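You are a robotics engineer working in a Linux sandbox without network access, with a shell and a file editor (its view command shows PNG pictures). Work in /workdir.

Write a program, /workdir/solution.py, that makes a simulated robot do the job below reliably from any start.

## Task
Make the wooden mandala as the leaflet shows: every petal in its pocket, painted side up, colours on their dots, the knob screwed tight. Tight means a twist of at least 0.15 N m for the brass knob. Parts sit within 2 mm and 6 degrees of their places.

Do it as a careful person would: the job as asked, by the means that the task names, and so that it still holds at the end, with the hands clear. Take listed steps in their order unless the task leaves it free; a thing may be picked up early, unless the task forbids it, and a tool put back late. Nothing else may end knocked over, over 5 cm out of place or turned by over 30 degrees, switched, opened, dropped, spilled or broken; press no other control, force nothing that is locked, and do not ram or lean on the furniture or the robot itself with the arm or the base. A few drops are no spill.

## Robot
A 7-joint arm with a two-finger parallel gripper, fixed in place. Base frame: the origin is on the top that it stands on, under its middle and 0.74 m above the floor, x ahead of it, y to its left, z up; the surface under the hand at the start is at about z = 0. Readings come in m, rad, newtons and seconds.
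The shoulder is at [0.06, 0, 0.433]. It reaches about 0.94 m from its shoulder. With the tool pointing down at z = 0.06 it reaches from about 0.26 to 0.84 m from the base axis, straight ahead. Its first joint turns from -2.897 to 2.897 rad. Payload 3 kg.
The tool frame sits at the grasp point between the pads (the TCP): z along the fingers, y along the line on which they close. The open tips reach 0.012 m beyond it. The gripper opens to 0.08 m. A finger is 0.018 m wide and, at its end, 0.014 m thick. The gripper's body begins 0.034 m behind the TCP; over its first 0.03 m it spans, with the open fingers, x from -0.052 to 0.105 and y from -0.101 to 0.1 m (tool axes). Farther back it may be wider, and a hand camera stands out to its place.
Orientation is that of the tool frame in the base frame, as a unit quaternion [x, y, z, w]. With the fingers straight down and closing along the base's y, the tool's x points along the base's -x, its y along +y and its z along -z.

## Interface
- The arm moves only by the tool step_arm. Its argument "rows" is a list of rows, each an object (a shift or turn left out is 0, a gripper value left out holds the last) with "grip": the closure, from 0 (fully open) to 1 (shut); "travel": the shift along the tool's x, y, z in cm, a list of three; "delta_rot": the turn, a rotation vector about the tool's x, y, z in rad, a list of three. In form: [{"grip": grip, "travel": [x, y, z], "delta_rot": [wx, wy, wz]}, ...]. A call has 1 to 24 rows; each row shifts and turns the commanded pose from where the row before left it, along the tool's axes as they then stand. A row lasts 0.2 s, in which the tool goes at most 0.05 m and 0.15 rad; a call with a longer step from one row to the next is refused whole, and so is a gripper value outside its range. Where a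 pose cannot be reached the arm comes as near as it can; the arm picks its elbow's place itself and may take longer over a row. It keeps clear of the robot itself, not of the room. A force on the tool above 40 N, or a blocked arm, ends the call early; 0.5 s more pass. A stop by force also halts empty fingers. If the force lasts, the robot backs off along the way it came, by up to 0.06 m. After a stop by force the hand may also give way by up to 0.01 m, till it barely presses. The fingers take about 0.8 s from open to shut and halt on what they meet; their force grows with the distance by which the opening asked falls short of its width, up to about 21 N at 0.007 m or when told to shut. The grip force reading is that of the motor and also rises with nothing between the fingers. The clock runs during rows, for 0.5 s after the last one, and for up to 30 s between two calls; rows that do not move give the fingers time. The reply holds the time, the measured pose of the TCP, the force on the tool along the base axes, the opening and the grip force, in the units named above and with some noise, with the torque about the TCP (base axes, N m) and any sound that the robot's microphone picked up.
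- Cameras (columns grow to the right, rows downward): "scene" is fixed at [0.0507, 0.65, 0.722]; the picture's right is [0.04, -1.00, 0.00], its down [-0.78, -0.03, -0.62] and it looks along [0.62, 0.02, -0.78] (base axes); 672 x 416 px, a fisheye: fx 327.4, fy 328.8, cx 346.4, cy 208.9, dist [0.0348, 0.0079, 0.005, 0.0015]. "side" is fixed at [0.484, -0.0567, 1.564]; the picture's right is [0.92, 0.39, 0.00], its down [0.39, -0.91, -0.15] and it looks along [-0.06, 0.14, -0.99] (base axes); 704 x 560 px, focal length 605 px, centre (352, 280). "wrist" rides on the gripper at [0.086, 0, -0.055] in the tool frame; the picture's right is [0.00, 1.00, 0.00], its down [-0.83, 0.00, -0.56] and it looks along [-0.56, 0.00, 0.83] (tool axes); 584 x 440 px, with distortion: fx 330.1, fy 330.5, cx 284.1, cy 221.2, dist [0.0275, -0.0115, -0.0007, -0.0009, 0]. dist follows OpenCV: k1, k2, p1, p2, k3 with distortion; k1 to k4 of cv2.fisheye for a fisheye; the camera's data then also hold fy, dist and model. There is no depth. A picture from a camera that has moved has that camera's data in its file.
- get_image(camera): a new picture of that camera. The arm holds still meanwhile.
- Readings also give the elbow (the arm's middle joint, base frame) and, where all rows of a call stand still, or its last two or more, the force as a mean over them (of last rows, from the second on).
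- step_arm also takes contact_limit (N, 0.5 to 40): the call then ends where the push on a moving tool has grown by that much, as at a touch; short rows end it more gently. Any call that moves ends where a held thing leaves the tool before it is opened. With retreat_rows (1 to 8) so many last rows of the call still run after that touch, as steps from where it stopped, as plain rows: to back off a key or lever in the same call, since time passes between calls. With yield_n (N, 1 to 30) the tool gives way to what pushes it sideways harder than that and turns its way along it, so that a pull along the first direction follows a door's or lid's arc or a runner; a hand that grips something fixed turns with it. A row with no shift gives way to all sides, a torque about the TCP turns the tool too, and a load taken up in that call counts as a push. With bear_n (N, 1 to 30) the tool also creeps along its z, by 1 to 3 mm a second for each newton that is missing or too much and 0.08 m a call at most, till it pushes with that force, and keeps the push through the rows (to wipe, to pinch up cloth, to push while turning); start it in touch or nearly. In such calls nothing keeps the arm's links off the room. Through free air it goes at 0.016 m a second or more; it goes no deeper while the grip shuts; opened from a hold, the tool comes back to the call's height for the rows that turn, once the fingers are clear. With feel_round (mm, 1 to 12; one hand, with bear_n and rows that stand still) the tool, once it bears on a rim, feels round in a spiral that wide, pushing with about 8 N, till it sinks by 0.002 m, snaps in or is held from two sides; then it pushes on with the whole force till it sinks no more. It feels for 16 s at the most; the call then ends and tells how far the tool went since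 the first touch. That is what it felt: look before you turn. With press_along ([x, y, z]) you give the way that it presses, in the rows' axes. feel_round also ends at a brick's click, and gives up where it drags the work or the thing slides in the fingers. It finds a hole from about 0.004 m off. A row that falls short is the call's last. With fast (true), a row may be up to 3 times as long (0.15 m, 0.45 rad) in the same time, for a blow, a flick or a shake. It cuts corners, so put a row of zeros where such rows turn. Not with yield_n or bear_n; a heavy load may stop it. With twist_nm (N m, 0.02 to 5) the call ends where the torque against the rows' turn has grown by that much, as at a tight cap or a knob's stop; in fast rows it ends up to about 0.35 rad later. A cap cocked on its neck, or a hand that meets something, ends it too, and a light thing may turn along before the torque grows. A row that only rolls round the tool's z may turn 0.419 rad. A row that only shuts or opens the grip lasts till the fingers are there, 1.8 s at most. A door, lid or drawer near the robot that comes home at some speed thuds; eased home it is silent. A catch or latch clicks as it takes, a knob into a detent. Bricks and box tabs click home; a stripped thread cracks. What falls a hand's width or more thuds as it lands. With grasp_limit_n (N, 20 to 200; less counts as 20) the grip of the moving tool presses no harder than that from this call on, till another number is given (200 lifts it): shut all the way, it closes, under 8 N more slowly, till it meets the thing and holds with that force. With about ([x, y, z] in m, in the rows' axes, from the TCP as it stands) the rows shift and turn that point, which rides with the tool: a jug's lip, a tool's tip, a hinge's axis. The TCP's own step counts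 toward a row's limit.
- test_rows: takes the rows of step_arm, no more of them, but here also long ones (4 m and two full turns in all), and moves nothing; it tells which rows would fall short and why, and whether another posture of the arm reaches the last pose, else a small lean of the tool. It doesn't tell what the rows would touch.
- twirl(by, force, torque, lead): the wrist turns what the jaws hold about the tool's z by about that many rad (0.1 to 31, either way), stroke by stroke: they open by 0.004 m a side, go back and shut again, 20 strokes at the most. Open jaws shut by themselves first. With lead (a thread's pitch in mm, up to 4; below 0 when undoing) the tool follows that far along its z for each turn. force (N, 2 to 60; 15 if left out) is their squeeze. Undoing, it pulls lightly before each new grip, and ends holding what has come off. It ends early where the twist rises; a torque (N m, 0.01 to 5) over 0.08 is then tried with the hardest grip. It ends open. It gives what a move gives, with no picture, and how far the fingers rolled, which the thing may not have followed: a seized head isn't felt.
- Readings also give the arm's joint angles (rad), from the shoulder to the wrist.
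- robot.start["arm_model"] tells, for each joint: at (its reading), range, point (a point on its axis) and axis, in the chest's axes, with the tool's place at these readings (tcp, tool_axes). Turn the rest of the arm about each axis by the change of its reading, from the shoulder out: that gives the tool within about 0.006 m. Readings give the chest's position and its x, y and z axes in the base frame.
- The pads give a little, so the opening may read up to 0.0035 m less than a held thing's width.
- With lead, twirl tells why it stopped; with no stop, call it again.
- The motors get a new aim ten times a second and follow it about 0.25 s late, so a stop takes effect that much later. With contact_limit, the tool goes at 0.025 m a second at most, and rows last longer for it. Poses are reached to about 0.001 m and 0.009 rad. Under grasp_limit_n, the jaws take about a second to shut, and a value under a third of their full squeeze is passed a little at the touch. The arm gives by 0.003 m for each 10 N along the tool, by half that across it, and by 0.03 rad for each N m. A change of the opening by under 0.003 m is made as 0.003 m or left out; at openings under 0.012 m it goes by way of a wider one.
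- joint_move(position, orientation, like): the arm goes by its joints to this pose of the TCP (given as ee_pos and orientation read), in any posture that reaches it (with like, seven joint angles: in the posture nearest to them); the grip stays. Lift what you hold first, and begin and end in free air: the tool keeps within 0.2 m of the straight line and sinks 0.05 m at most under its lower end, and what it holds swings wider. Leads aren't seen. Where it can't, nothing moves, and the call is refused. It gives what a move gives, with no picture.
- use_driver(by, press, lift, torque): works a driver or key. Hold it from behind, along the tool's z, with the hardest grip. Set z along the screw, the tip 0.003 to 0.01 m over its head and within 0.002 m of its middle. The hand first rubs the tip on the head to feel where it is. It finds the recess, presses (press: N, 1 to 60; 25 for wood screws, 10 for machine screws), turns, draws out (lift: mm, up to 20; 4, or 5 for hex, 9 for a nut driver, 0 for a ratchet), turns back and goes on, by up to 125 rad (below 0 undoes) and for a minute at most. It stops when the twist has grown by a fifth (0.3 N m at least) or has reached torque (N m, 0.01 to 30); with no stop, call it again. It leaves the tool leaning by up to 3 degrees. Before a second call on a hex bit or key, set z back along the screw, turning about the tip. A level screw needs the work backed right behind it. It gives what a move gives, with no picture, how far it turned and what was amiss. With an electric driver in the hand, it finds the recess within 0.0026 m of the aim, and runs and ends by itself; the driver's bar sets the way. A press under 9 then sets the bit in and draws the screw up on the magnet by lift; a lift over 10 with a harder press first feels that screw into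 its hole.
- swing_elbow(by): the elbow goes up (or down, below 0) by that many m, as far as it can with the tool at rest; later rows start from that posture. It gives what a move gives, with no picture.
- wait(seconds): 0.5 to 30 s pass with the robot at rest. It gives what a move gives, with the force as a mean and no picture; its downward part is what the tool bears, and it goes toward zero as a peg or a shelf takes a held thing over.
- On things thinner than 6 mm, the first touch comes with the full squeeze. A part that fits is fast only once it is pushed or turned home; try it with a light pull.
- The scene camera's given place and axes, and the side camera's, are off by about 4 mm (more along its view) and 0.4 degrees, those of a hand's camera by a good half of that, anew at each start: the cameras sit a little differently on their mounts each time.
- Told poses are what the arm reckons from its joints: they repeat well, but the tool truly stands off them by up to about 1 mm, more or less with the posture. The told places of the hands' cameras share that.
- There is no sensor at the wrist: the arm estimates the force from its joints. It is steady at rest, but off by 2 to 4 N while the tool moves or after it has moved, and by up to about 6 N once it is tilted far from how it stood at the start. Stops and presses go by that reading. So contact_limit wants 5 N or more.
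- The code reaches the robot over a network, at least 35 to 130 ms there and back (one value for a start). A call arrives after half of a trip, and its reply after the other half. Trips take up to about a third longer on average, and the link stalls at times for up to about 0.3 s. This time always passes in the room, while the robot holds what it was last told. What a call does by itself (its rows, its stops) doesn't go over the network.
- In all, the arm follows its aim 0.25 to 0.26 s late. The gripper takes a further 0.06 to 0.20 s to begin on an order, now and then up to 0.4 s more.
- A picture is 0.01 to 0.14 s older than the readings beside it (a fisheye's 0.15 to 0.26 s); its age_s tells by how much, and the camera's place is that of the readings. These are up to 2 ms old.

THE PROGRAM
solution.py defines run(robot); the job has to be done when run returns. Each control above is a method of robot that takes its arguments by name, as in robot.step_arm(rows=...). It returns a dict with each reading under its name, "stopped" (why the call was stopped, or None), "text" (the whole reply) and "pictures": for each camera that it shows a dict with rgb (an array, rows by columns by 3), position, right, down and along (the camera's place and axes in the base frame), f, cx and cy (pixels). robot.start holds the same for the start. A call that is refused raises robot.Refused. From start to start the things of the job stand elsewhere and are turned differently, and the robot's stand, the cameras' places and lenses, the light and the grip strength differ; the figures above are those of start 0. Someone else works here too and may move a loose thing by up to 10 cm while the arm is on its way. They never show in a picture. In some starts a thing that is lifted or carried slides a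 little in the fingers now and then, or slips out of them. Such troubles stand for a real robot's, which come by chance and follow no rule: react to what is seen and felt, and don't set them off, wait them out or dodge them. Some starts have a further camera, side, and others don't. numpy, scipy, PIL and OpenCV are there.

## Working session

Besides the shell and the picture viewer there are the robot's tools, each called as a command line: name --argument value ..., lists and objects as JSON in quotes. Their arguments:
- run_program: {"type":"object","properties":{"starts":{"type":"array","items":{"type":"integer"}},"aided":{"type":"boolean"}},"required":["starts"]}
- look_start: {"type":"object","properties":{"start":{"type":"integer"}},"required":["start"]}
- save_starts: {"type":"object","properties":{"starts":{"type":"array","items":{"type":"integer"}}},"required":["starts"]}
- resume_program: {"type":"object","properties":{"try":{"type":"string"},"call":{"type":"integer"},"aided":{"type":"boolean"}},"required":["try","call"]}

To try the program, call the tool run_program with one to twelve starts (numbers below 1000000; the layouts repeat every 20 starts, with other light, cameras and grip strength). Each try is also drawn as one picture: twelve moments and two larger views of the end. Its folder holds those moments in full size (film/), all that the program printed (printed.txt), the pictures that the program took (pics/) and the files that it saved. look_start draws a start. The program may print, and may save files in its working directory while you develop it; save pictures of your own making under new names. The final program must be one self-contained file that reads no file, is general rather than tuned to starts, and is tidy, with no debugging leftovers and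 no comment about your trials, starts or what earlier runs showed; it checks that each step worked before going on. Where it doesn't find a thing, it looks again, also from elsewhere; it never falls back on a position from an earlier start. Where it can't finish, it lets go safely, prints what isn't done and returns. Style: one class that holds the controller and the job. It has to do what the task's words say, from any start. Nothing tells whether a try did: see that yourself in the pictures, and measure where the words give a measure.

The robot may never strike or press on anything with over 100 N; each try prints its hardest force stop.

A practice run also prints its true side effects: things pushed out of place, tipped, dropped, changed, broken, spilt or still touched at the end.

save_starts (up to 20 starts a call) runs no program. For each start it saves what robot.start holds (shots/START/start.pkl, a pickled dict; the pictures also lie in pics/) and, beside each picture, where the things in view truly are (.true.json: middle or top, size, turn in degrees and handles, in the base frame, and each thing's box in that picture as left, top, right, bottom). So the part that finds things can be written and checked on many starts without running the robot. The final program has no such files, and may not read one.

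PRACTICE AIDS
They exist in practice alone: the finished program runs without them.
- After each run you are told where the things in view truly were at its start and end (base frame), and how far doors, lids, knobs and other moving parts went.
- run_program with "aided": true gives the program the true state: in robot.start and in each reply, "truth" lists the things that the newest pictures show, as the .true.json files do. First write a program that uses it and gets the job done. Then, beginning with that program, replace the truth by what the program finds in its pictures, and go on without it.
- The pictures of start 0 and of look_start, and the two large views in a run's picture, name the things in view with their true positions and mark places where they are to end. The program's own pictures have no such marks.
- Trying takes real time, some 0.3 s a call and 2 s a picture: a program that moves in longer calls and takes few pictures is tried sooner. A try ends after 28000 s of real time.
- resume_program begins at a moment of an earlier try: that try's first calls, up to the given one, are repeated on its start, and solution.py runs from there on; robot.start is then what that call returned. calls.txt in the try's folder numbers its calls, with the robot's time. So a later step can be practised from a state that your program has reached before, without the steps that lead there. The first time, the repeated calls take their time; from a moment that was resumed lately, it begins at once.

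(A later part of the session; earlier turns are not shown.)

run_program --starts '[302,322,300,305,306,307,308,311,312,313,316,318]'

```text
start 302: the program ran to its end; ended at 982 s after 606 calls; force stops 0; side effects: none; picture: runs/039_start302/film.png
truly, at the start (base frame, m): red petal middle [0.374, 0.018, 0.008], turned -143.0 degrees; orange petal middle [0.013, -0.203, 0.008], turned -134.0 degrees; yellow petal middle [0.654, -0.11, 0.008], turned -102.0 degrees; green petal middle [0.181, -0.288, 0.008], turned -65.0 degrees; blue petal middle [0.715, -0.45, 0.008], turned -115.0 degrees; purple petal middle [0.185, 0.0, 0.008], turned -108.0 degrees; pink petal middle [0.743, -0.13, 0.008], turned 13.0 degrees; dotted petal middle [0.716, 0.017, 0.01], turned -4.0 degrees; dotted petal middle [0.161, -0.13, 0.01], turned -52.0 degrees; dotted petal middle [0.848, -0.155, 0.01], turned -16.0 degrees; dotted petal middle [0.101, -0.221, 0.01], turned 133.0 degrees; dotted petal middle [0.846, -0.283, 0.01], turned -128.0 degrees; dotted petal middle [0.002, -0.441, 0.01], turned -86.0 degrees; dotted petal middle [0.565, -0.217, 0.01], turned -29.0 degrees; scalloped disc middle [-0.051, -0.308, 0.006], turned -161.0 degrees; brass knob middle [0.091, -0.456, 0.009], turned 141.0 degrees
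truly, at the end (base frame, m): red petal middle [0.369, -0.303, 0.025], turned -90.0 degrees; orange petal middle [0.291, -0.265, 0.025], turned -142.0 degrees; yellow petal middle [0.272, -0.18, 0.025], turned 167.0 degrees; green petal middle [0.327, -0.112, 0.025], turned 115.0 degrees; blue petal middle [0.414, -0.112, 0.025], turned 64.0 degrees; purple petal middle [0.468, -0.18, 0.025], turned 12.0 degrees; pink petal middle [0.448, -0.265, 0.025], turned -39.0 degrees; dotted petal middle [0.348, -0.246, 0.027], turned -116.0 degrees; dotted petal middle [0.391, -0.246, 0.027], turned -65.0 degrees; dotted petal middle [0.322, -0.213, 0.027], turned -167.0 degrees; dotted petal middle [0.332, -0.171, 0.027], turned 142.0 degrees; dotted petal middle [0.37, -0.153, 0.027], turned 89.0 degrees; dotted petal middle [0.417, -0.214, 0.027], turned -13.0 degrees; dotted petal middle [0.408, -0.172, 0.027], turned 39.0 degrees; scalloped disc middle [0.37, -0.203, 0.042], turned -77.0 degrees; brass knob middle [0.37, -0.202, 0.057], turned 71.0 degrees
The mandala is done.

start 322: the program ran to its end; ended at 903 s after 566 calls; force stops 0; side effects: none; picture: runs/039_start322/film.png
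truly, at the start (base frame, m): red petal middle [0.374, 0.018, 0.008], turned -143.0 degrees; orange petal middle [0.013, -0.203, 0.008], turned -134.0 degrees; yellow petal middle [0.654, -0.11, 0.008], turned -102.0 degrees; green petal middle [0.181, -0.288, 0.008], turned -65.0 degrees; blue petal middle [0.715, -0.45, 0.008], turned -115.0 degrees; purple petal middle [0.185, 0.0, 0.008], turned -108.0 degrees; pink petal middle [0.743, -0.13, 0.008], turned 13.0 degrees; dotted petal middle [0.716, 0.017, 0.01], turned -4.0 degrees; dotted petal middle [0.161, -0.13, 0.01], turned -52.0 degrees; dotted petal middle [0.848, -0.155, 0.01], turned -16.0 degrees; dotted petal middle [0.101, -0.221, 0.01], turned 133.0 degrees; dotted petal middle [0.846, -0.283, 0.01], turned -128.0 degrees; dotted petal middle [0.002, -0.441, 0.01], turned -86.0 degrees; dotted petal middle [0.565, -0.217, 0.01], turned -29.0 degrees; scalloped disc middle [-0.051, -0.308, 0.006], turned -161.0 degrees; brass knob middle [0.091, -0.456, 0.009], turned 141.0 degrees
truly, at the end (base frame, m): red petal middle [0.37, -0.301, 0.025], turned -90.0 degrees; orange petal middle [0.291, -0.263, 0.025], turned -142.0 degrees; yellow petal middle [0.271, -0.178, 0.025], turned 167.0 degrees; green petal middle [0.326, -0.11, 0.025], turned 116.0 degrees; blue petal middle [0.413, -0.11, 0.025], turned 64.0 degrees; purple petal middle [0.467, -0.178, 0.025], turned 13.0 degrees; pink petal middle [0.448, -0.263, 0.025], turned -39.0 degrees; dotted petal middle [0.349, -0.244, 0.027], turned -116.0 degrees; dotted petal middle [0.39, -0.245, 0.027], turned -65.0 degrees; dotted petal middle [0.322, -0.211, 0.027], turned -167.0 degrees; dotted petal middle [0.331, -0.17, 0.027],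 turned 142.0 degrees; dotted petal middle [0.37, -0.152, 0.027], turned 90.0 degrees; dotted petal middle [0.417, -0.211, 0.027], turned -13.0 degrees; dotted petal middle [0.408, -0.17, 0.027], turned 39.0 degrees; scalloped disc middle [0.369, -0.201, 0.042], turned -52.0 degrees; brass knob middle [0.37, -0.201, 0.057], turned 116.0 degrees
The mandala is done.

start 300: the program ran to its end; ended at 866 s after 500 calls; force stops 0; side effects: none; picture: runs/039_start300/film.png
truly, at the start (base frame, m): red petal middle [0.562, 0.503, 0.008], turned -129.0 degrees; orange petal middle [0.289, -0.258, 0.008], turned -91.0 degrees; yellow petal middle [0.732, 0.198, 0.008], turned -78.0 degrees; green petal middle [0.372, -0.176, 0.008], turned -99.0 degrees; blue petal middle [0.797, 0.306, 0.008], turned 10.0 degrees; purple petal middle [0.24, -0.04, 0.008], turned -29.0 degrees; pink petal middle [0.511, 0.371, 0.008], turned 155.0 degrees; dotted petal middle [0.434, 0.303, 0.01], turned 17.0 degrees; dotted petal middle [0.338, -0.095, 0.01], turned -91.0 degrees; dotted petal middle [0.647, 0.15, 0.01], turned 53.0 degrees; dotted petal middle [0.227, -0.184, 0.01], turned -15.0 degrees; dotted petal middle [0.621, 0.401, 0.01], turned -19.0 degrees; dotted petal middle [0.492, -0.335, 0.01], turned 22.0 degrees; dotted petal middle [0.829, 0.122, 0.01], turned -34.0 degrees; scalloped disc middle [0.177, -0.344, 0.006], turned -151.0 degrees; brass knob middle [0.391, -0.379, 0.009], turned -41.0 degrees
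truly, at the end (base frame, m): red petal middle [0.543, -0.024, 0.025], turned -45.0 degrees; orange petal middle [0.461, -0.052, 0.025], turned -96.0 degrees; yellow petal middle [0.388, -0.006, 0.025], turned -148.0 degrees; green petal middle [0.378, 0.08, 0.025], turned 161.0 degrees; blue petal middle [0.44, 0.142, 0.025], turned 109.0 degrees; purple petal middle [0.525, 0.132, 0.025], turned 58.0 degrees; pink petal middle [0.572, 0.058, 0.025], turned 6.0 degrees; dotted petal middle [0.489, 0.001, 0.027], turned -71.0 degrees; dotted petal middle [0.423, 0.042, 0.027], turned -173.0 degrees; dotted petal middle [0.477, 0.096, 0.027], turned 84.0 degrees; dotted petal middle [0.438, 0.082, 0.027], turned 135.0 degrees; dotted petal middle [0.446, 0.006, 0.027], turned -122.0 degrees; dotted petal middle [0.513, 0.073, 0.027], turned 32.0 degrees; dotted petal middle [0.519, 0.031, 0.027], turned -19.0 degrees; scalloped disc middle [0.473, 0.048, 0.042], turned 19.0 degrees; brass knob middle [0.472, 0.047, 0.057], turned 15.0 degrees
The mandala is done.

start 305: the program ran to its end; ended at 870 s after 528 calls; force stops 0; side effects: none; picture: runs/039_start305/film.png
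truly, at the start (base frame, m): red petal middle [0.338, 0.402, 0.008], turned -25.0 degrees; orange petal middle [0.228, -0.043, 0.008], turned -115.0 degrees; yellow petal middle [0.601, 0.448, 0.008], turned 82.0 degrees; green petal middle [0.327, -0.038, 0.008], turned -5.0 degrees; blue petal middle [0.215, 0.624, 0.008], turned -89.0 degrees; purple petal middle [0.567, -0.109, 0.008], turned -157.0 degrees; pink petal middle [0.355, 0.566, 0.008], turned 103.0 degrees; dotted petal middle [0.245, 0.542, 0.01], turned 16.0 degrees; dotted petal middle [0.314, -0.151, 0.01], turned 138.0 degrees; dotted petal middle [0.232, 0.449, 0.01], turned 35.0 degrees; dotted petal middle [0.178, -0.195, 0.01], turned 18.0 degrees; dotted petal middle [0.485, 0.526, 0.01], turned -130.0 degrees; dotted petal middle [0.403, -0.102, 0.01], turned -98.0 degrees; dotted petal middle [0.356, 0.485, 0.01], turned 77.0 degrees; scalloped disc middle [0.382, -0.259, 0.006], turned -99.0 degrees; brass knob middle [0.493, -0.202, 0.009], turned 149.0 degrees
truly, at the end (base frame, m): red petal middle [0.402, 0.168, 0.025], turned -2.0 degrees; orange petal middle [0.362, 0.091, 0.025], turned -53.0 degrees; yellow petal middle [0.276, 0.074, 0.025], turned -104.0 degrees; green petal middle [0.21, 0.13, 0.025], turned -156.0 degrees; blue petal middle [0.212, 0.217, 0.025], turned 153.0 degrees; purple petal middle [0.281, 0.269, 0.025], turned 101.0 degrees; pink petal middle [0.366, 0.248, 0.025], turned 50.0 degrees; dotted petal middle [0.27, 0.134, 0.027], turned -130.0 degrees; dotted petal middle [0.253, 0.172, 0.027], turned 179.0 degrees; dotted petal middle [0.345, 0.149, 0.027], turned -27.0 degrees; dotted petal middle [0.272, 0.21, 0.027], turned 127.0 degrees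; dotted petal middle [0.311, 0.123, 0.027], turned -78.0 degrees; dotted petal middle [0.346, 0.191, 0.027], turned 24.0 degrees; dotted petal middle [0.313, 0.218, 0.027], turned 76.0 degrees; scalloped disc middle [0.301, 0.171, 0.042], turned -14.0 degrees; brass knob middle [0.301, 0.171, 0.057], turned 63.0 degrees
The mandala is done.

start 306: the program ran to its end; ended at 846 s after 490 calls; force stops 0; side effects: none; picture: runs/039_start306/film.png
truly, at the start (base frame, m): red petal middle [0.406, 0.04, 0.008], turned -36.0 degrees; orange petal middle [0.214, -0.61, 0.008], turned -11.0 degrees; yellow petal middle [0.399, -0.167, 0.008], turned -8.0 degrees; green petal middle [0.12, -0.435, 0.008], turned -42.0 degrees; blue petal middle [0.578, -0.195, 0.008], turned -83.0 degrees; purple petal middle [-0.018, -0.317, 0.008], turned -67.0 degrees; pink petal middle [0.496, 0.082, 0.008], turned -101.0 degrees; dotted petal middle [0.358, 0.133, 0.01], turned 88.0 degrees; dotted petal middle [0.044, -0.382, 0.01], turned 153.0 degrees; dotted petal middle [0.534, -0.111, 0.01], turned -21.0 degrees; dotted petal middle [-0.117, -0.241, 0.01], turned -32.0 degrees; dotted petal middle [0.214, 0.023, 0.01], turned 14.0 degrees; dotted petal middle [0.029, -0.687, 0.01], turned -113.0 degrees; dotted petal middle [0.377, -0.064, 0.01], turned 73.0 degrees; scalloped disc middle [0.018, -0.584, 0.006], turned 43.0 degrees; brass knob middle [0.041, -0.51, 0.009], turned 117.0 degrees
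truly, at the end (base frame, m): red petal middle [0.262, -0.306, 0.025], turned -45.0 degrees; orange petal middle [0.181, -0.335, 0.025], turned -97.0 degrees; yellow petal middle [0.107, -0.288, 0.025], turned -148.0 degrees; green petal middle [0.097, -0.201, 0.025], turned 160.0 degrees; blue petal middle [0.159, -0.14, 0.025], turned 109.0 degrees; purple petal middle [0.245, -0.15, 0.025], turned 58.0 degrees; pink petal middle [0.291, -0.224, 0.025], turned 6.0 degrees; dotted petal middle [0.208, -0.281, 0.027], turned -71.0 degrees; dotted petal middle [0.198, -0.186, 0.027], turned 84.0 degrees; dotted petal middle [0.165, -0.276, 0.027], turned -122.0 degrees; dotted petal middle [0.238, -0.251, 0.027], turned -20.0 degrees; dotted petal middle [0.233, -0.209, 0.027], turned 32.0 degrees; dotted petal middle [0.143, -0.24, 0.027], turned -174.0 degrees; dotted petal middle [0.158, -0.2, 0.027], turned 135.0 degrees; scalloped disc middle [0.192, -0.235, 0.042], turned 173.0 degrees; brass knob middle [0.192, -0.235, 0.057], turned -3.0 degrees
The mandala is done.

start 307: the program ran to its end; ended at 911 s after 548 calls; force stops 0; side effects: none; picture: runs/039_start307/film.png
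truly, at the start (base frame, m): red petal middle [0.022, 0.313, 0.008], turned -177.0 degrees; orange petal middle [0.304, -0.367, 0.008], turned -156.0 degrees; yellow petal middle [0.149, 0.37, 0.008], turned -3.0 degrees; green petal middle [0.404, -0.128, 0.008], turned -1.0 degrees; blue petal middle [0.381, 0.259, 0.008], turned -1.0 degrees; purple petal middle [0.114, -0.176, 0.008], turned 15.0 degrees; pink petal middle [0.536, 0.378, 0.008], turned 33.0 degrees; dotted petal middle [0.44, 0.336, 0.01], turned 10.0 degrees; dotted petal middle [0.214, -0.146, 0.01], turned 35.0 degrees; dotted petal middle [0.454, 0.511, 0.01], turned -11.0 degrees; dotted petal middle [0.423, -0.204, 0.01], turned -26.0 degrees; dotted petal middle [0.247, 0.261, 0.01], turned -97.0 degrees; dotted petal middle [0.328, -0.153, 0.01], turned 111.0 degrees; dotted petal middle [0.303, 0.39, 0.01], turned 160.0 degrees; scalloped disc middle [0.581, -0.336, 0.006], turned 105.0 degrees; brass knob middle [0.508, -0.184, 0.009], turned -172.0 degrees
truly, at the end (base frame, m): red petal middle [0.403, 0.07, 0.025], turned 0.0 degrees; orange petal middle [0.364, -0.008, 0.025], turned -52.0 degrees; yellow petal middle [0.279, -0.027, 0.025], turned -104.0 degrees; green petal middle [0.21, 0.027, 0.025], turned -154.0 degrees; blue petal middle [0.211, 0.115, 0.025], turned 154.0 degrees; purple petal middle [0.28, 0.168, 0.025], turned 103.0 degrees; pink petal middle [0.364, 0.149, 0.025], turned 51.0 degrees; dotted petal middle [0.271, 0.033, 0.027], turned -129.0 degrees; dotted petal middle [0.346, 0.092, 0.027], turned 26.0 degrees; dotted petal middle [0.313, 0.118, 0.027], turned 77.0 degrees; dotted petal middle [0.253, 0.071, 0.027], turned -180.0 degrees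; dotted petal middle [0.345, 0.049, 0.027], turned -26.0 degrees; dotted petal middle [0.272, 0.109, 0.027], turned 128.0 degrees; dotted petal middle [0.312, 0.022, 0.027], turned -78.0 degrees; scalloped disc middle [0.302, 0.07, 0.042], turned -116.0 degrees; brass knob middle [0.302, 0.071, 0.057], turned 104.0 degrees
The mandala is done.

start 308: the program ran to its end; ended at 829 s after 489 calls; force stops 0; side effects: none; picture: runs/039_start308/film.png
truly, at the start (base frame, m): red petal middle [0.502, 0.436, 0.008], turned -122.0 degrees; orange petal middle [0.231, -0.034, 0.008], turned -172.0 degrees; yellow petal middle [0.397, 0.575, 0.008], turned 169.0 degrees; green petal middle [0.369, -0.16, 0.008], turned -65.0 degrees; blue petal middle [0.269, 0.372, 0.008], turned -111.0 degrees; purple petal middle [0.225, -0.108, 0.008], turned -16.0 degrees; pink petal middle [0.216, 0.635, 0.008], turned 87.0 degrees; dotted petal middle [0.146, 0.396, 0.01], turned 114.0 degrees; dotted petal middle [0.351, -0.058, 0.01], turned 113.0 degrees; dotted petal middle [0.256, 0.522, 0.01], turned -78.0 degrees; dotted petal middle [0.082, -0.144, 0.01], turned -3.0 degrees; dotted petal middle [0.404, 0.366, 0.01], turned 112.0 degrees; dotted petal middle [0.538, -0.109, 0.01], turned -115.0 degrees; dotted petal middle [0.047, 0.502, 0.01], turned -81.0 degrees; scalloped disc middle [0.468, -0.226, 0.006], turned -12.0 degrees; brass knob middle [0.424, -0.079, 0.009], turned -97.0 degrees
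truly, at the end (base frame, m): red petal middle [0.401, 0.17, 0.025], turned 0.0 degrees; orange petal middle [0.364, 0.092, 0.025], turned -52.0 degrees; yellow petal middle [0.278, 0.072, 0.025], turned -103.0 degrees; green petal middle [0.211, 0.127, 0.025], turned -154.0 degrees; blue petal middle [0.21, 0.214, 0.025], turned 154.0 degrees; purple petal middle [0.279, 0.268, 0.025], turned 103.0 degrees; pink petal middle [0.364, 0.249, 0.025], turned 51.0 degrees; dotted petal middle [0.312, 0.217, 0.027], turned 76.0 degrees; dotted petal middle [0.253, 0.17, 0.027], turned 180.0 degrees; dotted petal middle [0.271, 0.131, 0.027], turned -129.0 degrees; dotted petal middle [0.312, 0.123, 0.027], turned -77.0 degrees; dotted petal middle [0.346, 0.191, 0.027], turned 26.0 degrees; dotted petal middle [0.345, 0.148, 0.027], turned -25.0 degrees; dotted petal middle [0.271, 0.208, 0.027], turned 128.0 degrees; scalloped disc middle [0.302, 0.17, 0.042], turned 64.0 degrees; brass knob middle [0.301, 0.17, 0.057], turned 179.0 degrees
The mandala is done.

start 311: the program ran to its end; ended at 862 s after 503 calls; force stops 0; side effects: none; picture: runs/039_start311/film.png
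truly, at the start (base frame, m): red petal middle [0.219, 0.298, 0.008], turned -137.0 degrees; orange petal middle [0.547, -0.221, 0.008], turned 52.0 degrees; yellow petal middle [0.1, 0.257, 0.008], turned -96.0 degrees; green petal middle [0.355, -0.122, 0.008], turned -106.0 degrees; blue petal middle [0.506, 0.367, 0.008], turned 133.0 degrees; purple petal middle [0.076, -0.148, 0.008], turned 30.0 degrees; pink petal middle [0.322, 0.296, 0.008], turned -10.0 degrees; dotted petal middle [0.407, 0.386, 0.01], turned -106.0 degrees; dotted petal middle [0.256, -0.16, 0.01], turned 13.0 degrees; dotted petal middle [0.286, 0.473, 0.01], turned 96.0 degrees; dotted petal middle [0.222, -0.292, 0.01], turned 29.0 degrees; dotted petal middle [0.236, 0.438, 0.01], turned 105.0 degrees; dotted petal middle [0.348, -0.198, 0.01], turned -22.0 degrees; dotted petal middle [0.153, 0.497, 0.01], turned -93.0 degrees; scalloped disc middle [0.401, -0.299, 0.006], turned 93.0 degrees; brass knob middle [0.311, -0.298, 0.009], turned 168.0 degrees
truly, at the end (base frame, m): red petal middle [0.402, 0.07, 0.025], turned 0.0 degrees; orange petal middle [0.365, -0.009, 0.025], turned -51.0 degrees; yellow petal middle [0.28, -0.029, 0.025], turned -103.0 degrees; green petal middle [0.212, 0.026, 0.025], turned -154.0 degrees; blue petal middle [0.212, 0.113, 0.025], turned 154.0 degrees; purple petal middle [0.28, 0.167, 0.025], turned 103.0 degrees; pink petal middle [0.365, 0.148, 0.025], turned 52.0 degrees; dotted petal middle [0.313, 0.022, 0.027], turned -77.0 degrees; dotted petal middle [0.272, 0.108, 0.027], turned 128.0 degrees; dotted petal middle [0.346, 0.09, 0.027], turned 26.0 degrees; dotted petal middle [0.254, 0.07, 0.027], turned -180.0 degrees;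 dotted petal middle [0.346, 0.049, 0.027], turned -26.0 degrees; dotted petal middle [0.272, 0.032, 0.027], turned -128.0 degrees; dotted petal middle [0.313, 0.118, 0.027], turned 78.0 degrees; scalloped disc middle [0.302, 0.07, 0.042], turned -116.0 degrees; brass knob middle [0.302, 0.07, 0.057], turned -4.0 degrees
The mandala is done.

start 312: the program ran to its end; ended at 931 s after 555 calls; force stops 0; side effects: none; picture: runs/039_start312/film.png
truly, at the start (base frame, m): red petal middle [0.36, 0.235, 0.008], turned 134.0 degrees; orange petal middle [0.113, -0.578, 0.008], turned 129.0 degrees; yellow petal middle [0.594, 0.003, 0.008], turned -127.0 degrees; green petal middle [0.136, -0.474, 0.008], turned 20.0 degrees; blue petal middle [0.495, -0.05, 0.008], turned -53.0 degrees; purple petal middle [-0.055, -0.199, 0.008], turned -51.0 degrees; pink petal middle [0.309, 0.104, 0.008], turned 34.0 degrees; dotted petal middle [0.444, -0.076, 0.01], turned -41.0 degrees; dotted petal middle [0.111, -0.28, 0.01], turned -171.0 degrees; dotted petal middle [0.453, 0.072, 0.01], turned 125.0 degrees; dotted petal middle [-0.113, -0.319, 0.01], turned -46.0 degrees; dotted petal middle [0.381, 0.059, 0.01], turned 21.0 degrees; dotted petal middle [-0.007, -0.367, 0.01], turned -44.0 degrees; dotted petal middle [0.647, -0.156, 0.01], turned -87.0 degrees; scalloped disc middle [0.195, -0.387, 0.006], turned 45.0 degrees; brass knob middle [-0.003, -0.438, 0.009], turned -163.0 degrees
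truly, at the end (base frame, m): red petal middle [0.333, -0.236, 0.025], turned -46.0 degrees; orange petal middle [0.251, -0.264, 0.025], turned -97.0 degrees; yellow petal middle [0.177, -0.217, 0.025], turned -148.0 degrees; green petal middle [0.168, -0.131, 0.025], turned 160.0 degrees; blue petal middle [0.23, -0.069, 0.025], turned 109.0 degrees; purple petal middle [0.316, -0.08, 0.025], turned 58.0 degrees; pink petal middle [0.362, -0.154, 0.025], turned 6.0 degrees; dotted petal middle [0.214, -0.169, 0.027], turned -173.0 degrees; dotted petal middle [0.236, -0.206, 0.027], turned -122.0 degrees; dotted petal middle [0.228, -0.129, 0.027], turned 135.0 degrees; dotted petal middle [0.303, -0.138, 0.027], turned 32.0 degrees; dotted petal middle [0.309, -0.181, 0.027], turned -19.0 degrees; dotted petal middle [0.268, -0.116, 0.027], turned 84.0 degrees; dotted petal middle [0.279, -0.211, 0.027], turned -71.0 degrees; scalloped disc middle [0.262, -0.164, 0.042], turned 173.0 degrees; brass knob middle [0.262, -0.164, 0.057], turned 123.0 degrees
The mandala is done.

start 313: the program ran to its end; ended at 878 s after 505 calls; force stops 0; side effects: none; picture: runs/039_start313/film.png
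truly, at the start (base frame, m): red petal middle [0.103, 0.274, 0.008], turned 149.0 degrees; orange petal middle [0.497, -0.248, 0.008], turned 63.0 degrees; yellow petal middle [0.416, 0.579, 0.008], turned -128.0 degrees; green petal middle [0.509, -0.097, 0.008], turned 121.0 degrees; blue petal middle [0.47, 0.477, 0.008], turned 51.0 degrees; purple petal middle [0.396, -0.247, 0.008], turned -130.0 degrees; pink petal middle [0.324, 0.38, 0.008], turned 35.0 degrees; dotted petal middle [0.124, 0.63, 0.01], turned -155.0 degrees; dotted petal middle [0.215, -0.029, 0.01], turned -17.0 degrees; dotted petal middle [0.234, 0.432, 0.01], turned -27.0 degrees; dotted petal middle [0.283, -0.195, 0.01], turned -36.0 degrees; dotted petal middle [0.282, 0.506, 0.01], turned -85.0 degrees; dotted petal middle [0.397, -0.007, 0.01], turned 10.0 degrees; dotted petal middle [0.371, 0.472, 0.01], turned 142.0 degrees; scalloped disc middle [0.331, -0.094, 0.006], turned -2.0 degrees; brass knob middle [0.222, -0.116, 0.009], turned 96.0 degrees
truly, at the end (base frame, m): red petal middle [0.401, 0.17, 0.025], turned 0.0 degrees; orange petal middle [0.364, 0.092, 0.025], turned -52.0 degrees; yellow petal middle [0.279, 0.073, 0.025], turned -103.0 degrees; green petal middle [0.211, 0.127, 0.025], turned -154.0 degrees; blue petal middle [0.211, 0.214, 0.025], turned 154.0 degrees; purple petal middle [0.28, 0.268, 0.025], turned 102.0 degrees; pink petal middle [0.364, 0.248, 0.025], turned 51.0 degrees; dotted petal middle [0.313, 0.122, 0.027], turned -77.0 degrees; dotted petal middle [0.271, 0.209, 0.027], turned 128.0 degrees; dotted petal middle [0.346, 0.191, 0.027], turned 25.0 degrees; dotted petal middle [0.345, 0.149, 0.027], turned -26.0 degrees;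 dotted petal middle [0.271, 0.133, 0.027], turned -129.0 degrees; dotted petal middle [0.253, 0.171, 0.027], turned 180.0 degrees; dotted petal middle [0.312, 0.218, 0.027], turned 77.0 degrees; scalloped disc middle [0.301, 0.17, 0.042], turned 64.0 degrees; brass knob middle [0.301, 0.17, 0.057], turned 149.0 degrees
The mandala is done.

start 316: the program ran to its end; ended at 847 s after 469 calls; force stops 0; side effects: none; picture: runs/039_start316/film.png
truly, at the start (base frame, m): red petal middle [0.02, 0.275, 0.008], turned 39.0 degrees; orange petal middle [0.287, -0.348, 0.008], turned 141.0 degrees; yellow petal middle [0.378, 0.404, 0.008], turned -110.0 degrees; green petal middle [0.388, -0.132, 0.008], turned -68.0 degrees; blue petal middle [0.254, 0.454, 0.008], turned -164.0 degrees; purple petal middle [0.108, -0.15, 0.008], turned 28.0 degrees; pink petal middle [0.387, 0.286, 0.008], turned -122.0 degrees; dotted petal middle [0.22, 0.264, 0.01], turned 118.0 degrees; dotted petal middle [0.463, -0.248, 0.01], turned -123.0 degrees; dotted petal middle [0.054, 0.371, 0.01], turned -74.0 degrees; dotted petal middle [0.173, -0.241, 0.01], turned 7.0 degrees; dotted petal middle [0.262, 0.341, 0.01], turned -156.0 degrees; dotted petal middle [0.244, -0.126, 0.01], turned 110.0 degrees; dotted petal middle [0.17, 0.564, 0.01], turned 119.0 degrees; scalloped disc middle [0.37, -0.232, 0.006], turned -167.0 degrees; brass knob middle [0.571, -0.246, 0.009], turned 135.0 degrees
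truly, at the end (base frame, m): red petal middle [0.402, 0.07, 0.025], turned 0.0 degrees; orange petal middle [0.364, -0.008, 0.025], turned -52.0 degrees; yellow petal middle [0.28, -0.027, 0.025], turned -103.0 degrees; green petal middle [0.211, 0.028, 0.025], turned -154.0 degrees; blue petal middle [0.212, 0.116, 0.025], turned 154.0 degrees; purple petal middle [0.28, 0.169, 0.025], turned 103.0 degrees; pink petal middle [0.365, 0.149, 0.025], turned 51.0 degrees; dotted petal middle [0.314, 0.118, 0.027], turned 76.0 degrees; dotted petal middle [0.313, 0.023, 0.027], turned -77.0 degrees; dotted petal middle [0.346, 0.049, 0.027], turned -26.0 degrees; dotted petal middle [0.272, 0.109, 0.027], turned 128.0 degrees; dotted petal middle [0.271, 0.033, 0.027], turned -128.0 degrees; dotted petal middle [0.254, 0.072, 0.027], turned 180.0 degrees; dotted petal middle [0.346, 0.092, 0.027], turned 26.0 degrees; scalloped disc middle [0.302, 0.07, 0.042], turned -13.0 degrees; brass knob middle [0.302, 0.071, 0.057], turned 51.0 degrees
The mandala is done.

start 318: the program ran to its end; ended at 949 s after 590 calls; force stops 0; side effects: none; picture: runs/039_start318/film.png
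truly, at the start (base frame, m): red petal middle [0.501, 0.235, 0.008], turned -72.0 degrees; orange petal middle [0.117, -0.204, 0.008], turned -42.0 degrees; yellow petal middle [0.586, 0.306, 0.008], turned -109.0 degrees; green petal middle [0.317, -0.143, 0.008], turned -124.0 degrees; blue petal middle [0.757, 0.164, 0.008], turned 60.0 degrees; purple petal middle [0.186, -0.015, 0.008], turned -56.0 degrees; pink petal middle [0.677, 0.203, 0.008], turned 79.0 degrees; dotted petal middle [0.363, 0.298, 0.01], turned 89.0 degrees; dotted petal middle [0.347, -0.252, 0.01], turned -155.0 degrees; dotted petal middle [0.59, 0.161, 0.01], turned -146.0 degrees; dotted petal middle [0.238, -0.248, 0.01], turned 167.0 degrees; dotted petal middle [0.641, 0.125, 0.01], turned -29.0 degrees; dotted petal middle [0.307, -0.358, 0.01], turned -60.0 degrees; dotted petal middle [0.55, 0.422, 0.01], turned -33.0 degrees; scalloped disc middle [0.216, -0.419, 0.006], turned -138.0 degrees; brass knob middle [0.25, -0.173, 0.009], turned 117.0 degrees
truly, at the end (base frame, m): red petal middle [0.475, -0.022, 0.025], turned -45.0 degrees; orange petal middle [0.393, -0.052, 0.025], turned -96.0 degrees; yellow petal middle [0.319, -0.006, 0.025], turned -147.0 degrees; green petal middle [0.31, 0.081, 0.025], turned 161.0 degrees; blue petal middle [0.372, 0.143, 0.025], turned 109.0 degrees; purple petal middle [0.457, 0.133, 0.025], turned 58.0 degrees; pink petal middle [0.504, 0.059, 0.025], turned 6.0 degrees; dotted petal middle [0.409, 0.097, 0.027], turned 84.0 degrees; dotted petal middle [0.379, 0.006, 0.027], turned -122.0 degrees; dotted petal middle [0.421, 0.002, 0.027], turned -71.0 degrees; dotted petal middle [0.37, 0.083, 0.027], turned 136.0 degrees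; dotted petal middle [0.45, 0.033, 0.027], turned -19.0 degrees; dotted petal middle [0.446, 0.074, 0.027], turned 32.0 degrees; dotted petal middle [0.356, 0.043, 0.027], turned -174.0 degrees; scalloped disc middle [0.405, 0.049, 0.042], turned -58.0 degrees; brass knob middle [0.404, 0.048, 0.057], turned -94.0 degrees
The mandala is done.
```

```bash
cd /workdir; ls; ls dev; wc -l src/*.py; cat dev/mk.sh; cat dev/ev.sh; ls runs | tail -5
```

```text
__pycache__
dev
pics
runs
shots
solution.py
src
start0
v
EXP_board.py
EXP_drops.py
EXP_probe.py
EXP_tumble.py
RUN
b1.py
b2.py
b3.py
b4.py
b5.py
ba18.pkl
cal18.pkl
cam.py
crop.py
ev.sh
exp_head.py
foot.pkl
g1.py
g2.py
g3.py
g4.py
h1.py
h2.py
h3.py
k1.py
k10.py
k2.py
k3.py
k4.py
k5.py
k6.py
k7.py
k8.py
k9.py
kin.py
knobs.pkl
layouts.pkl
leafs.pkl
lib.py
m18.py
mk.sh
o1.txt
o2.txt
p1.py
p2.py
p3.py
p4.py
p5.py
p6.py
p7.py
pocket0.npy
pocket1.npy
prints.pkl
probe.pkl
q1.py
q2.py
q3.py
rj.py
s1.py
s2.py
s3.py
sheet.py
show.py
src_bak1
t1.py
t10.py
t11.py
t12.py
t13.py
t2.py
t3.py
t4.py
t5.py
t6.py
t7.py
t8.py
t9.py
tr.sh
u1.py
u10.py
u11.py
u2.py
u3.py
u4.py
u5.py
u6.py
u7.py
u8.py
u9.py
w1.py
w2.py
w3.py
w4.py
w5.py
w6.py
w7.py
w8.py
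    84 src/a_head.py
   124 src/b_things.py
   366 src/c_vision.py
   311 src/d_arm.py
   926 src/e_job.py
    91 src/z_debug.py
  1902 total
#!/bin/bash
cd /workdir/src
if [ "$1" = final ]; then cat [a-y]_*.py > ../solution.py; else cat [a-z]_*.py > ../solution.py; fi
python -m py_compile ../solution.py && wc -l ../solution.py
#!/bin/bash
# events of runs
for d in "$@"; do d=$(basename $d); echo "== $d: $(cat /workdir/runs/$d/printed.txt | tail -2 | tr '\n' ' ')"; grep -n "call [0-9]* [a-z_]* \[\|= False\|= None  cpu.*locate\|> relay\|> lay_aside\|> regain\|> survey \w\|Error\|> turn_over\|DROP\|CAP" /workdir/runs/$d/trace.txt | grep -v "feel_to.*= False\|note_parts\|twirl.* None \[" | sed 's/  */ /g; s/stopped in row/row/; s/the force on the tool changed by as much as was aske.*/TOUCH/; s/{name=\([a-z]*\)[^}]*}/\1/g; s/{[^}]*}//g; s/ F \[.*\] gap/ gap/; s/cpu.*//; s/ \[.mean force.*rolled/ rolled/; s/step_arm //; s/, .stopped.*//' | cut -c1-${W:-130} | head -${N:-40}; done
039_start312
039_start313
039_start316
039_start318
039_start322
```

```bash
cd /workdir; cat src/a_head.py src/b_things.py
```

```text
"""Builds the wooden mandala with a 7-joint arm, guided by the camera on its wrist.

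Lengths are in metres and angles in radians, except for outlines, which are listed in
millimetres. A pose is a 4 x 4 matrix in the base frame. A part's frame lies in the middle
of its foot, with z up and x toward its tip.
"""
import heapq
from itertools import product
from types import SimpleNamespace

import cv2
import numpy as np
from scipy.ndimage import gaussian_filter1d, maximum_filter
from scipy.optimize import linear_sum_assignment
from scipy.spatial import ConvexHull
from scipy.spatial.transform import Rotation

UP = np.array([0.0, 0.0, 1.0])


# ---------------------------------------------------------------- poses

def turn(axis, angle):
    """Rotation matrices about a coordinate axis (0, 1, 2) for one angle or an array of them."""
    angle = np.asarray(angle, float)
    i, j = (axis + 1) % 3, (axis + 2) % 3
    matrix = np.zeros(angle.shape + (3, 3))
    matrix[..., axis, axis] = 1
    matrix[..., i, i] = matrix[..., j, j] = np.cos(angle)
    matrix[..., j, i] = np.sin(angle)
    matrix[..., i, j] = -np.sin(angle)
    return matrix


def pose_of(position=(0, 0, 0), rotation=np.eye(3)):
    pose = np.eye(4)
    pose[:3, :3], pose[:3, 3] = rotation, position
    return pose


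def flat(x, y, z, yaw=0.0):
    return pose_of((x, y, z), turn(2, yaw))


def nudge(pose, step):
    """The pose shifted by step[:3] and turned by step[3:], both in its own axes."""
    return pose @ pose_of(step[:3], cv2.Rodrigues(np.array(step[3:], float))[0])


def offset(pose, other):
    """The step that nudges a pose onto another."""
    between = np.linalg.inv(pose) @ other
    return np.r_[between[:3, 3], Rotation.from_matrix(between[:3, :3]).as_rotvec()]


def shifted(pose, shift):
    return pose_of(pose[:3, 3] + shift, pose[:3, :3])


def carry(pose, points):
    return points @ pose[:3, :3].T + pose[:3, 3]


def yaw_of(pose):
    return np.arctan2(pose[1, 0], pose[0, 0])


def lean_of(pose):
    return np.arccos(np.clip(pose[2, 2], -1, 1))


def apart(pose, other):
    """Level distance between two poses."""
    return np.linalg.norm(pose[:2, 3] - other[:2, 3])


def wrap(angle):
    return (angle + np.pi) % (2 * np.pi) - np.pi


def pointing_down(yaw, tilt=0.0):
    """Tool axes with the camera behind the fingers as seen along yaw, and raised by tilt."""
    return turn(2, yaw) @ turn(1, tilt) @ np.diag([-1.0, 1.0, -1.0])


# ---------------------------------------------------------------- the things of the job

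def leaf(*half):
    """A counter-clockwise outline from its half on the +y side, listed from foot to tip."""
    half = np.array(half, float) / 1000
    return np.vstack([half * [1, -1], half[half[:, 1] > 0][::-1]])


def circle(x, y, diameter, corners=16):
    angles = np.arange(corners) * 2 * np.pi / corners
    return (np.c_[np.cos(angles), np.sin(angles)] * diameter / 2 / np.cos(np.pi / corners) + [x, y]) / 1000


def line(*points):
    return np.array(points, float) / 1000


def closed(outline):
    return np.vstack([outline, outline[:1]])


def around(outline, count):
    """Copies of an outline, turned evenly round the origin."""
    return [outline @ turn(2, 2 * np.pi * k / count)[:2, :2].T for k in range(count)]


def at_height(outline, z):
    return np.c_[outline, np.full(len(outline), z)]


def prism(outline, low, high):
    return np.vstack([at_height(outline, low), at_height(outline, high)])


def drawing(z, shade, marks, spacing, frame=np.eye(4)):
    """A flat print at height z. Each mark is (outline, shade): a patch of that shade, or a thin
    dark line where the shade is None. It comes with points along all edges, their normals
    (toward the brighter side) and whether they lie on a line."""
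    points, normals, on_line = [], [], []
    for outline, inside in marks:
        path = outline if inside is None else closed(outline)
        for a, b in zip(path[:-1], path[1:]):
            length = np.linalg.norm(b - a)
            count = max(1, round(length / spacing))
            outward = np.array([b[1] - a[1], a[0] - b[0], 0]) / length
            for k in range(count):
                points.append(np.r_[a + (b - a) * (k + 0.5) / count, z])
                normals.append(outward if inside is None or inside < 0.8 else -outward)
                on_line.append(inside is None)
    normals = np.array(normals) @ frame[:3, :3].T
    return SimpleNamespace(z=z, shade=shade, marks=marks, points=carry(frame, np.array(points)), normals=normals,
                           tangents=np.cross(normals, frame[:3, 2]), on_line=np.array(on_line))


POCKETS = 7
BOARD_RADIUS, BOARD_TOP, POCKET_FLOOR, HUB_TOP, STUD_TOP = 0.14, 0.023, 0.017, 0.036, 0.0565
OUTER_SEAT, INNER_SEAT, COLOUR_DOT = 0.1003, 0.0488, 0.0965
OUTER_POCKET = leaf((69.5, 9), (78.5, 17), (89.5, 21.5), (101.8, 20.6), (114.1, 14.7), (124.1, 7.8), (131.4, 1.7))
INNER_POCKET = leaf((21.5, 5.2), (29.4, 9.7), (39.2, 12.3), (50.2, 11.8), (61.1, 8.5), (69.8, 4.6), (76.4, 1.1))
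BOARD = drawing(BOARD_TOP, 0.55, (
    [(circle(0, 0, 279.8, 160), 1.0)]
    + [(pocket, 0.5) for pocket in around(OUTER_POCKET @ turn(2, np.pi / POCKETS)[:2, :2].T, POCKETS)]
    + [(pocket, 0.5) for pocket in around(INNER_POCKET, POCKETS)]
    + [(dot, 0.2) for x, size in ((94, 8.1), (107, 6.2), (118, 4.4), (127, 2.8))
       for dot in around(circle(x, 0, size, 8), POCKETS)]), 0.005)
BOARD_BODY = prism(circle(0, 0, 280, 24), 0, BOARD_TOP)
HUB = prism(circle(0, 0, 26), BOARD_TOP, HUB_TOP)
STUD = prism(circle(0, 0, 8), HUB_TOP, STUD_TOP)

PETAL_OUTLINE = leaf((-30.2, 8.7), (-21.8, 16.1), (-11, 20.6), (1, 19.8), (13.2, 14), (23, 7.2), (30.2, 1.1))
PETAL_PRINT = drawing(0.016, 0.5, (
    [(closed(leaf((-28.46, 7.88), (-20.86, 14.56), (-10.63, 18.78), (0.49, 18.01), (12.34, 12.38), (21.47, 6.16),
                  (27.95, 0.71))), None),
     (closed(leaf((-26.48, 4.72), (-21.52, 8.82), (-15.1, 11.38), (-7.98, 10.82), (-1, 7.71), (4.5, 4.17),
                  (8.91, 0.92))), None),
     (line((-25, 0), (26, 0)), None)]
    + [(circle(x, side * y, 2.25, 6), 1.0) for x, y in ((13.47, 4.22), (18.03, 3.56)) for side in (1, -1)]), 0.002)

DOTTED_OUTLINE = leaf((-26.6, 4.8), (-19.1, 8.9), (-9.7, 11.5), (1, 11), (11.5, 7.8), (20, 4.1), (26.6, 0.7))
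DOTTED_PRINT = drawing(0.019, 0.2, (
    [(line((-24.85, 0), (-24.85, -3.75), (-18.46, -7.42), (-9.36, -9.84), (0.95, -9.39), (11.36, -6.14),
           (19.44, -2.57), (24.5, -0.5), (24.5, 0)), 1.0),
     (circle(-9.79, 4.71, 5.35, 10), 1.0), (circle(3.09, 4.36, 4.15, 10), 1.0)]
    + [(line((x, -1), end), None) for x, end in ((-20.09, (-16.3, -6.1)), (-12.72, (-7.78, -8.8)), (-5.26, (-0.41, -8.4)),
                                                 (2.34, (6.8, -6.2)), (10.2, (13.68, -3.4)))]), 0.0015)

DISC_OUTLINE = circle(0, 0, 58, 24)
DISC_PRINT = drawing(0.012, 1.0, (
    [(closed(circle(0, 0, 39.15, 42)), None), (circle(0, 0, 9.2), 0.5)]
    + [(dot, 0.2) for dot in around(circle(22.35, 0, 3.25, 6), 14)]
    + [(arc, None) for arc in around(np.roll(circle(22.35, 0, 9.5, 12), 3, axis=0)[:7], 14)]), 0.003)

KNOB_OUTLINE = circle(0, 0, 28, 24)
KNOB_BODY = np.vstack([at_height(circle(0, 0, diameter, 24), z) for diameter, z in
                       ((24, 0), (27.6, 0.001), (27.6, 0.0103), (20, 0.014), (8, 0.017))])


def kind(outline, height, art, repeats, holds, sink, body=None):
    """What there is to know of a kind of part. Its print looks alike so many times in a turn (repeats).
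    A hold is (heading in degrees, x in mm); sink is how far its foot has to stand out below the fingers."""
    return SimpleNamespace(outline=outline, height=height, art=art, repeats=repeats, holds=holds, sink=sink,
                           body=prism(outline, 0, height) if body is None else body,
                           centre=np.array([-0.003 * (repeats == 1), 0, height * (0.5 if body is None else 0.38)]))


PETAL = kind(PETAL_OUTLINE, 0.016, PETAL_PRINT, 1, [(0, -7), (24, -5), (-24, -5)], 0.0072)
DOTTED = kind(DOTTED_OUTLINE, 0.019, DOTTED_PRINT, 1, [(0, 1.5), (0, 4.5), (0, -2)], 0.0076)
DISC = kind(DISC_OUTLINE, 0.012, DISC_PRINT, 14, [(k * 180 / 7, 0) for k in range(7)], 0.0025)
KNOB = kind(KNOB_OUTLINE, 0.017, None, 8, [(k * 22.5, 0) for k in range(8)], 0.0018, KNOB_BODY)

# The hue of each paint as an angle in degrees, as hue_of() gives it.
HUES = {'green': 201, 'yellow': 275, 'orange': 305, 'red': 15, 'pink': 45, 'purple': 77, 'blue': 127}
KINDS = {**dict.fromkeys(HUES, PETAL), 'dotted': DOTTED, 'disc': DISC, 'knob': KNOB}
LEAFLET_STEPS = (('green', 'yellow', 'orange', 'red'), ('pink', 'purple', 'blue'), ('dotted',), ('disc',), ('knob',))

# The leaflet's stand and the table, in a frame whose x points from the board to the leaflet.
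SHEET_FOOT = drawing(0.003, 0.65, [(line((166, -211.5), (230, -211.5), (230, 211.5), (166, 211.5)), 1.0)], 0.01)
SHEET_FOOT_RIM = line((146, -240), (186, -240), (186, 240), (146, 240))
SHEET_EDGES = drawing(0.0, 0.65, [(line((0, -211.5), (299, -211.5), (299, 211.5), (0, 211.5)), 1.0)], 0.01,
                      pose_of((0.166, 0, 0.003), turn(1, -np.pi / 3)))
SHEET = np.array([(x, y, z) for y in (-0.214, 0.214) for x, z in ((0.162, 0), (0.316, 0.268), (0.365, 0.268), (0.365, 0))])
TABLE_BACK, TABLE_FRONT, TABLE_SIDE = 0.385, -0.4, 0.59
LOWEST_PERCH = 0.009    # nothing on the table is lower than this, so a part that seems to lie lower lies on the table
```

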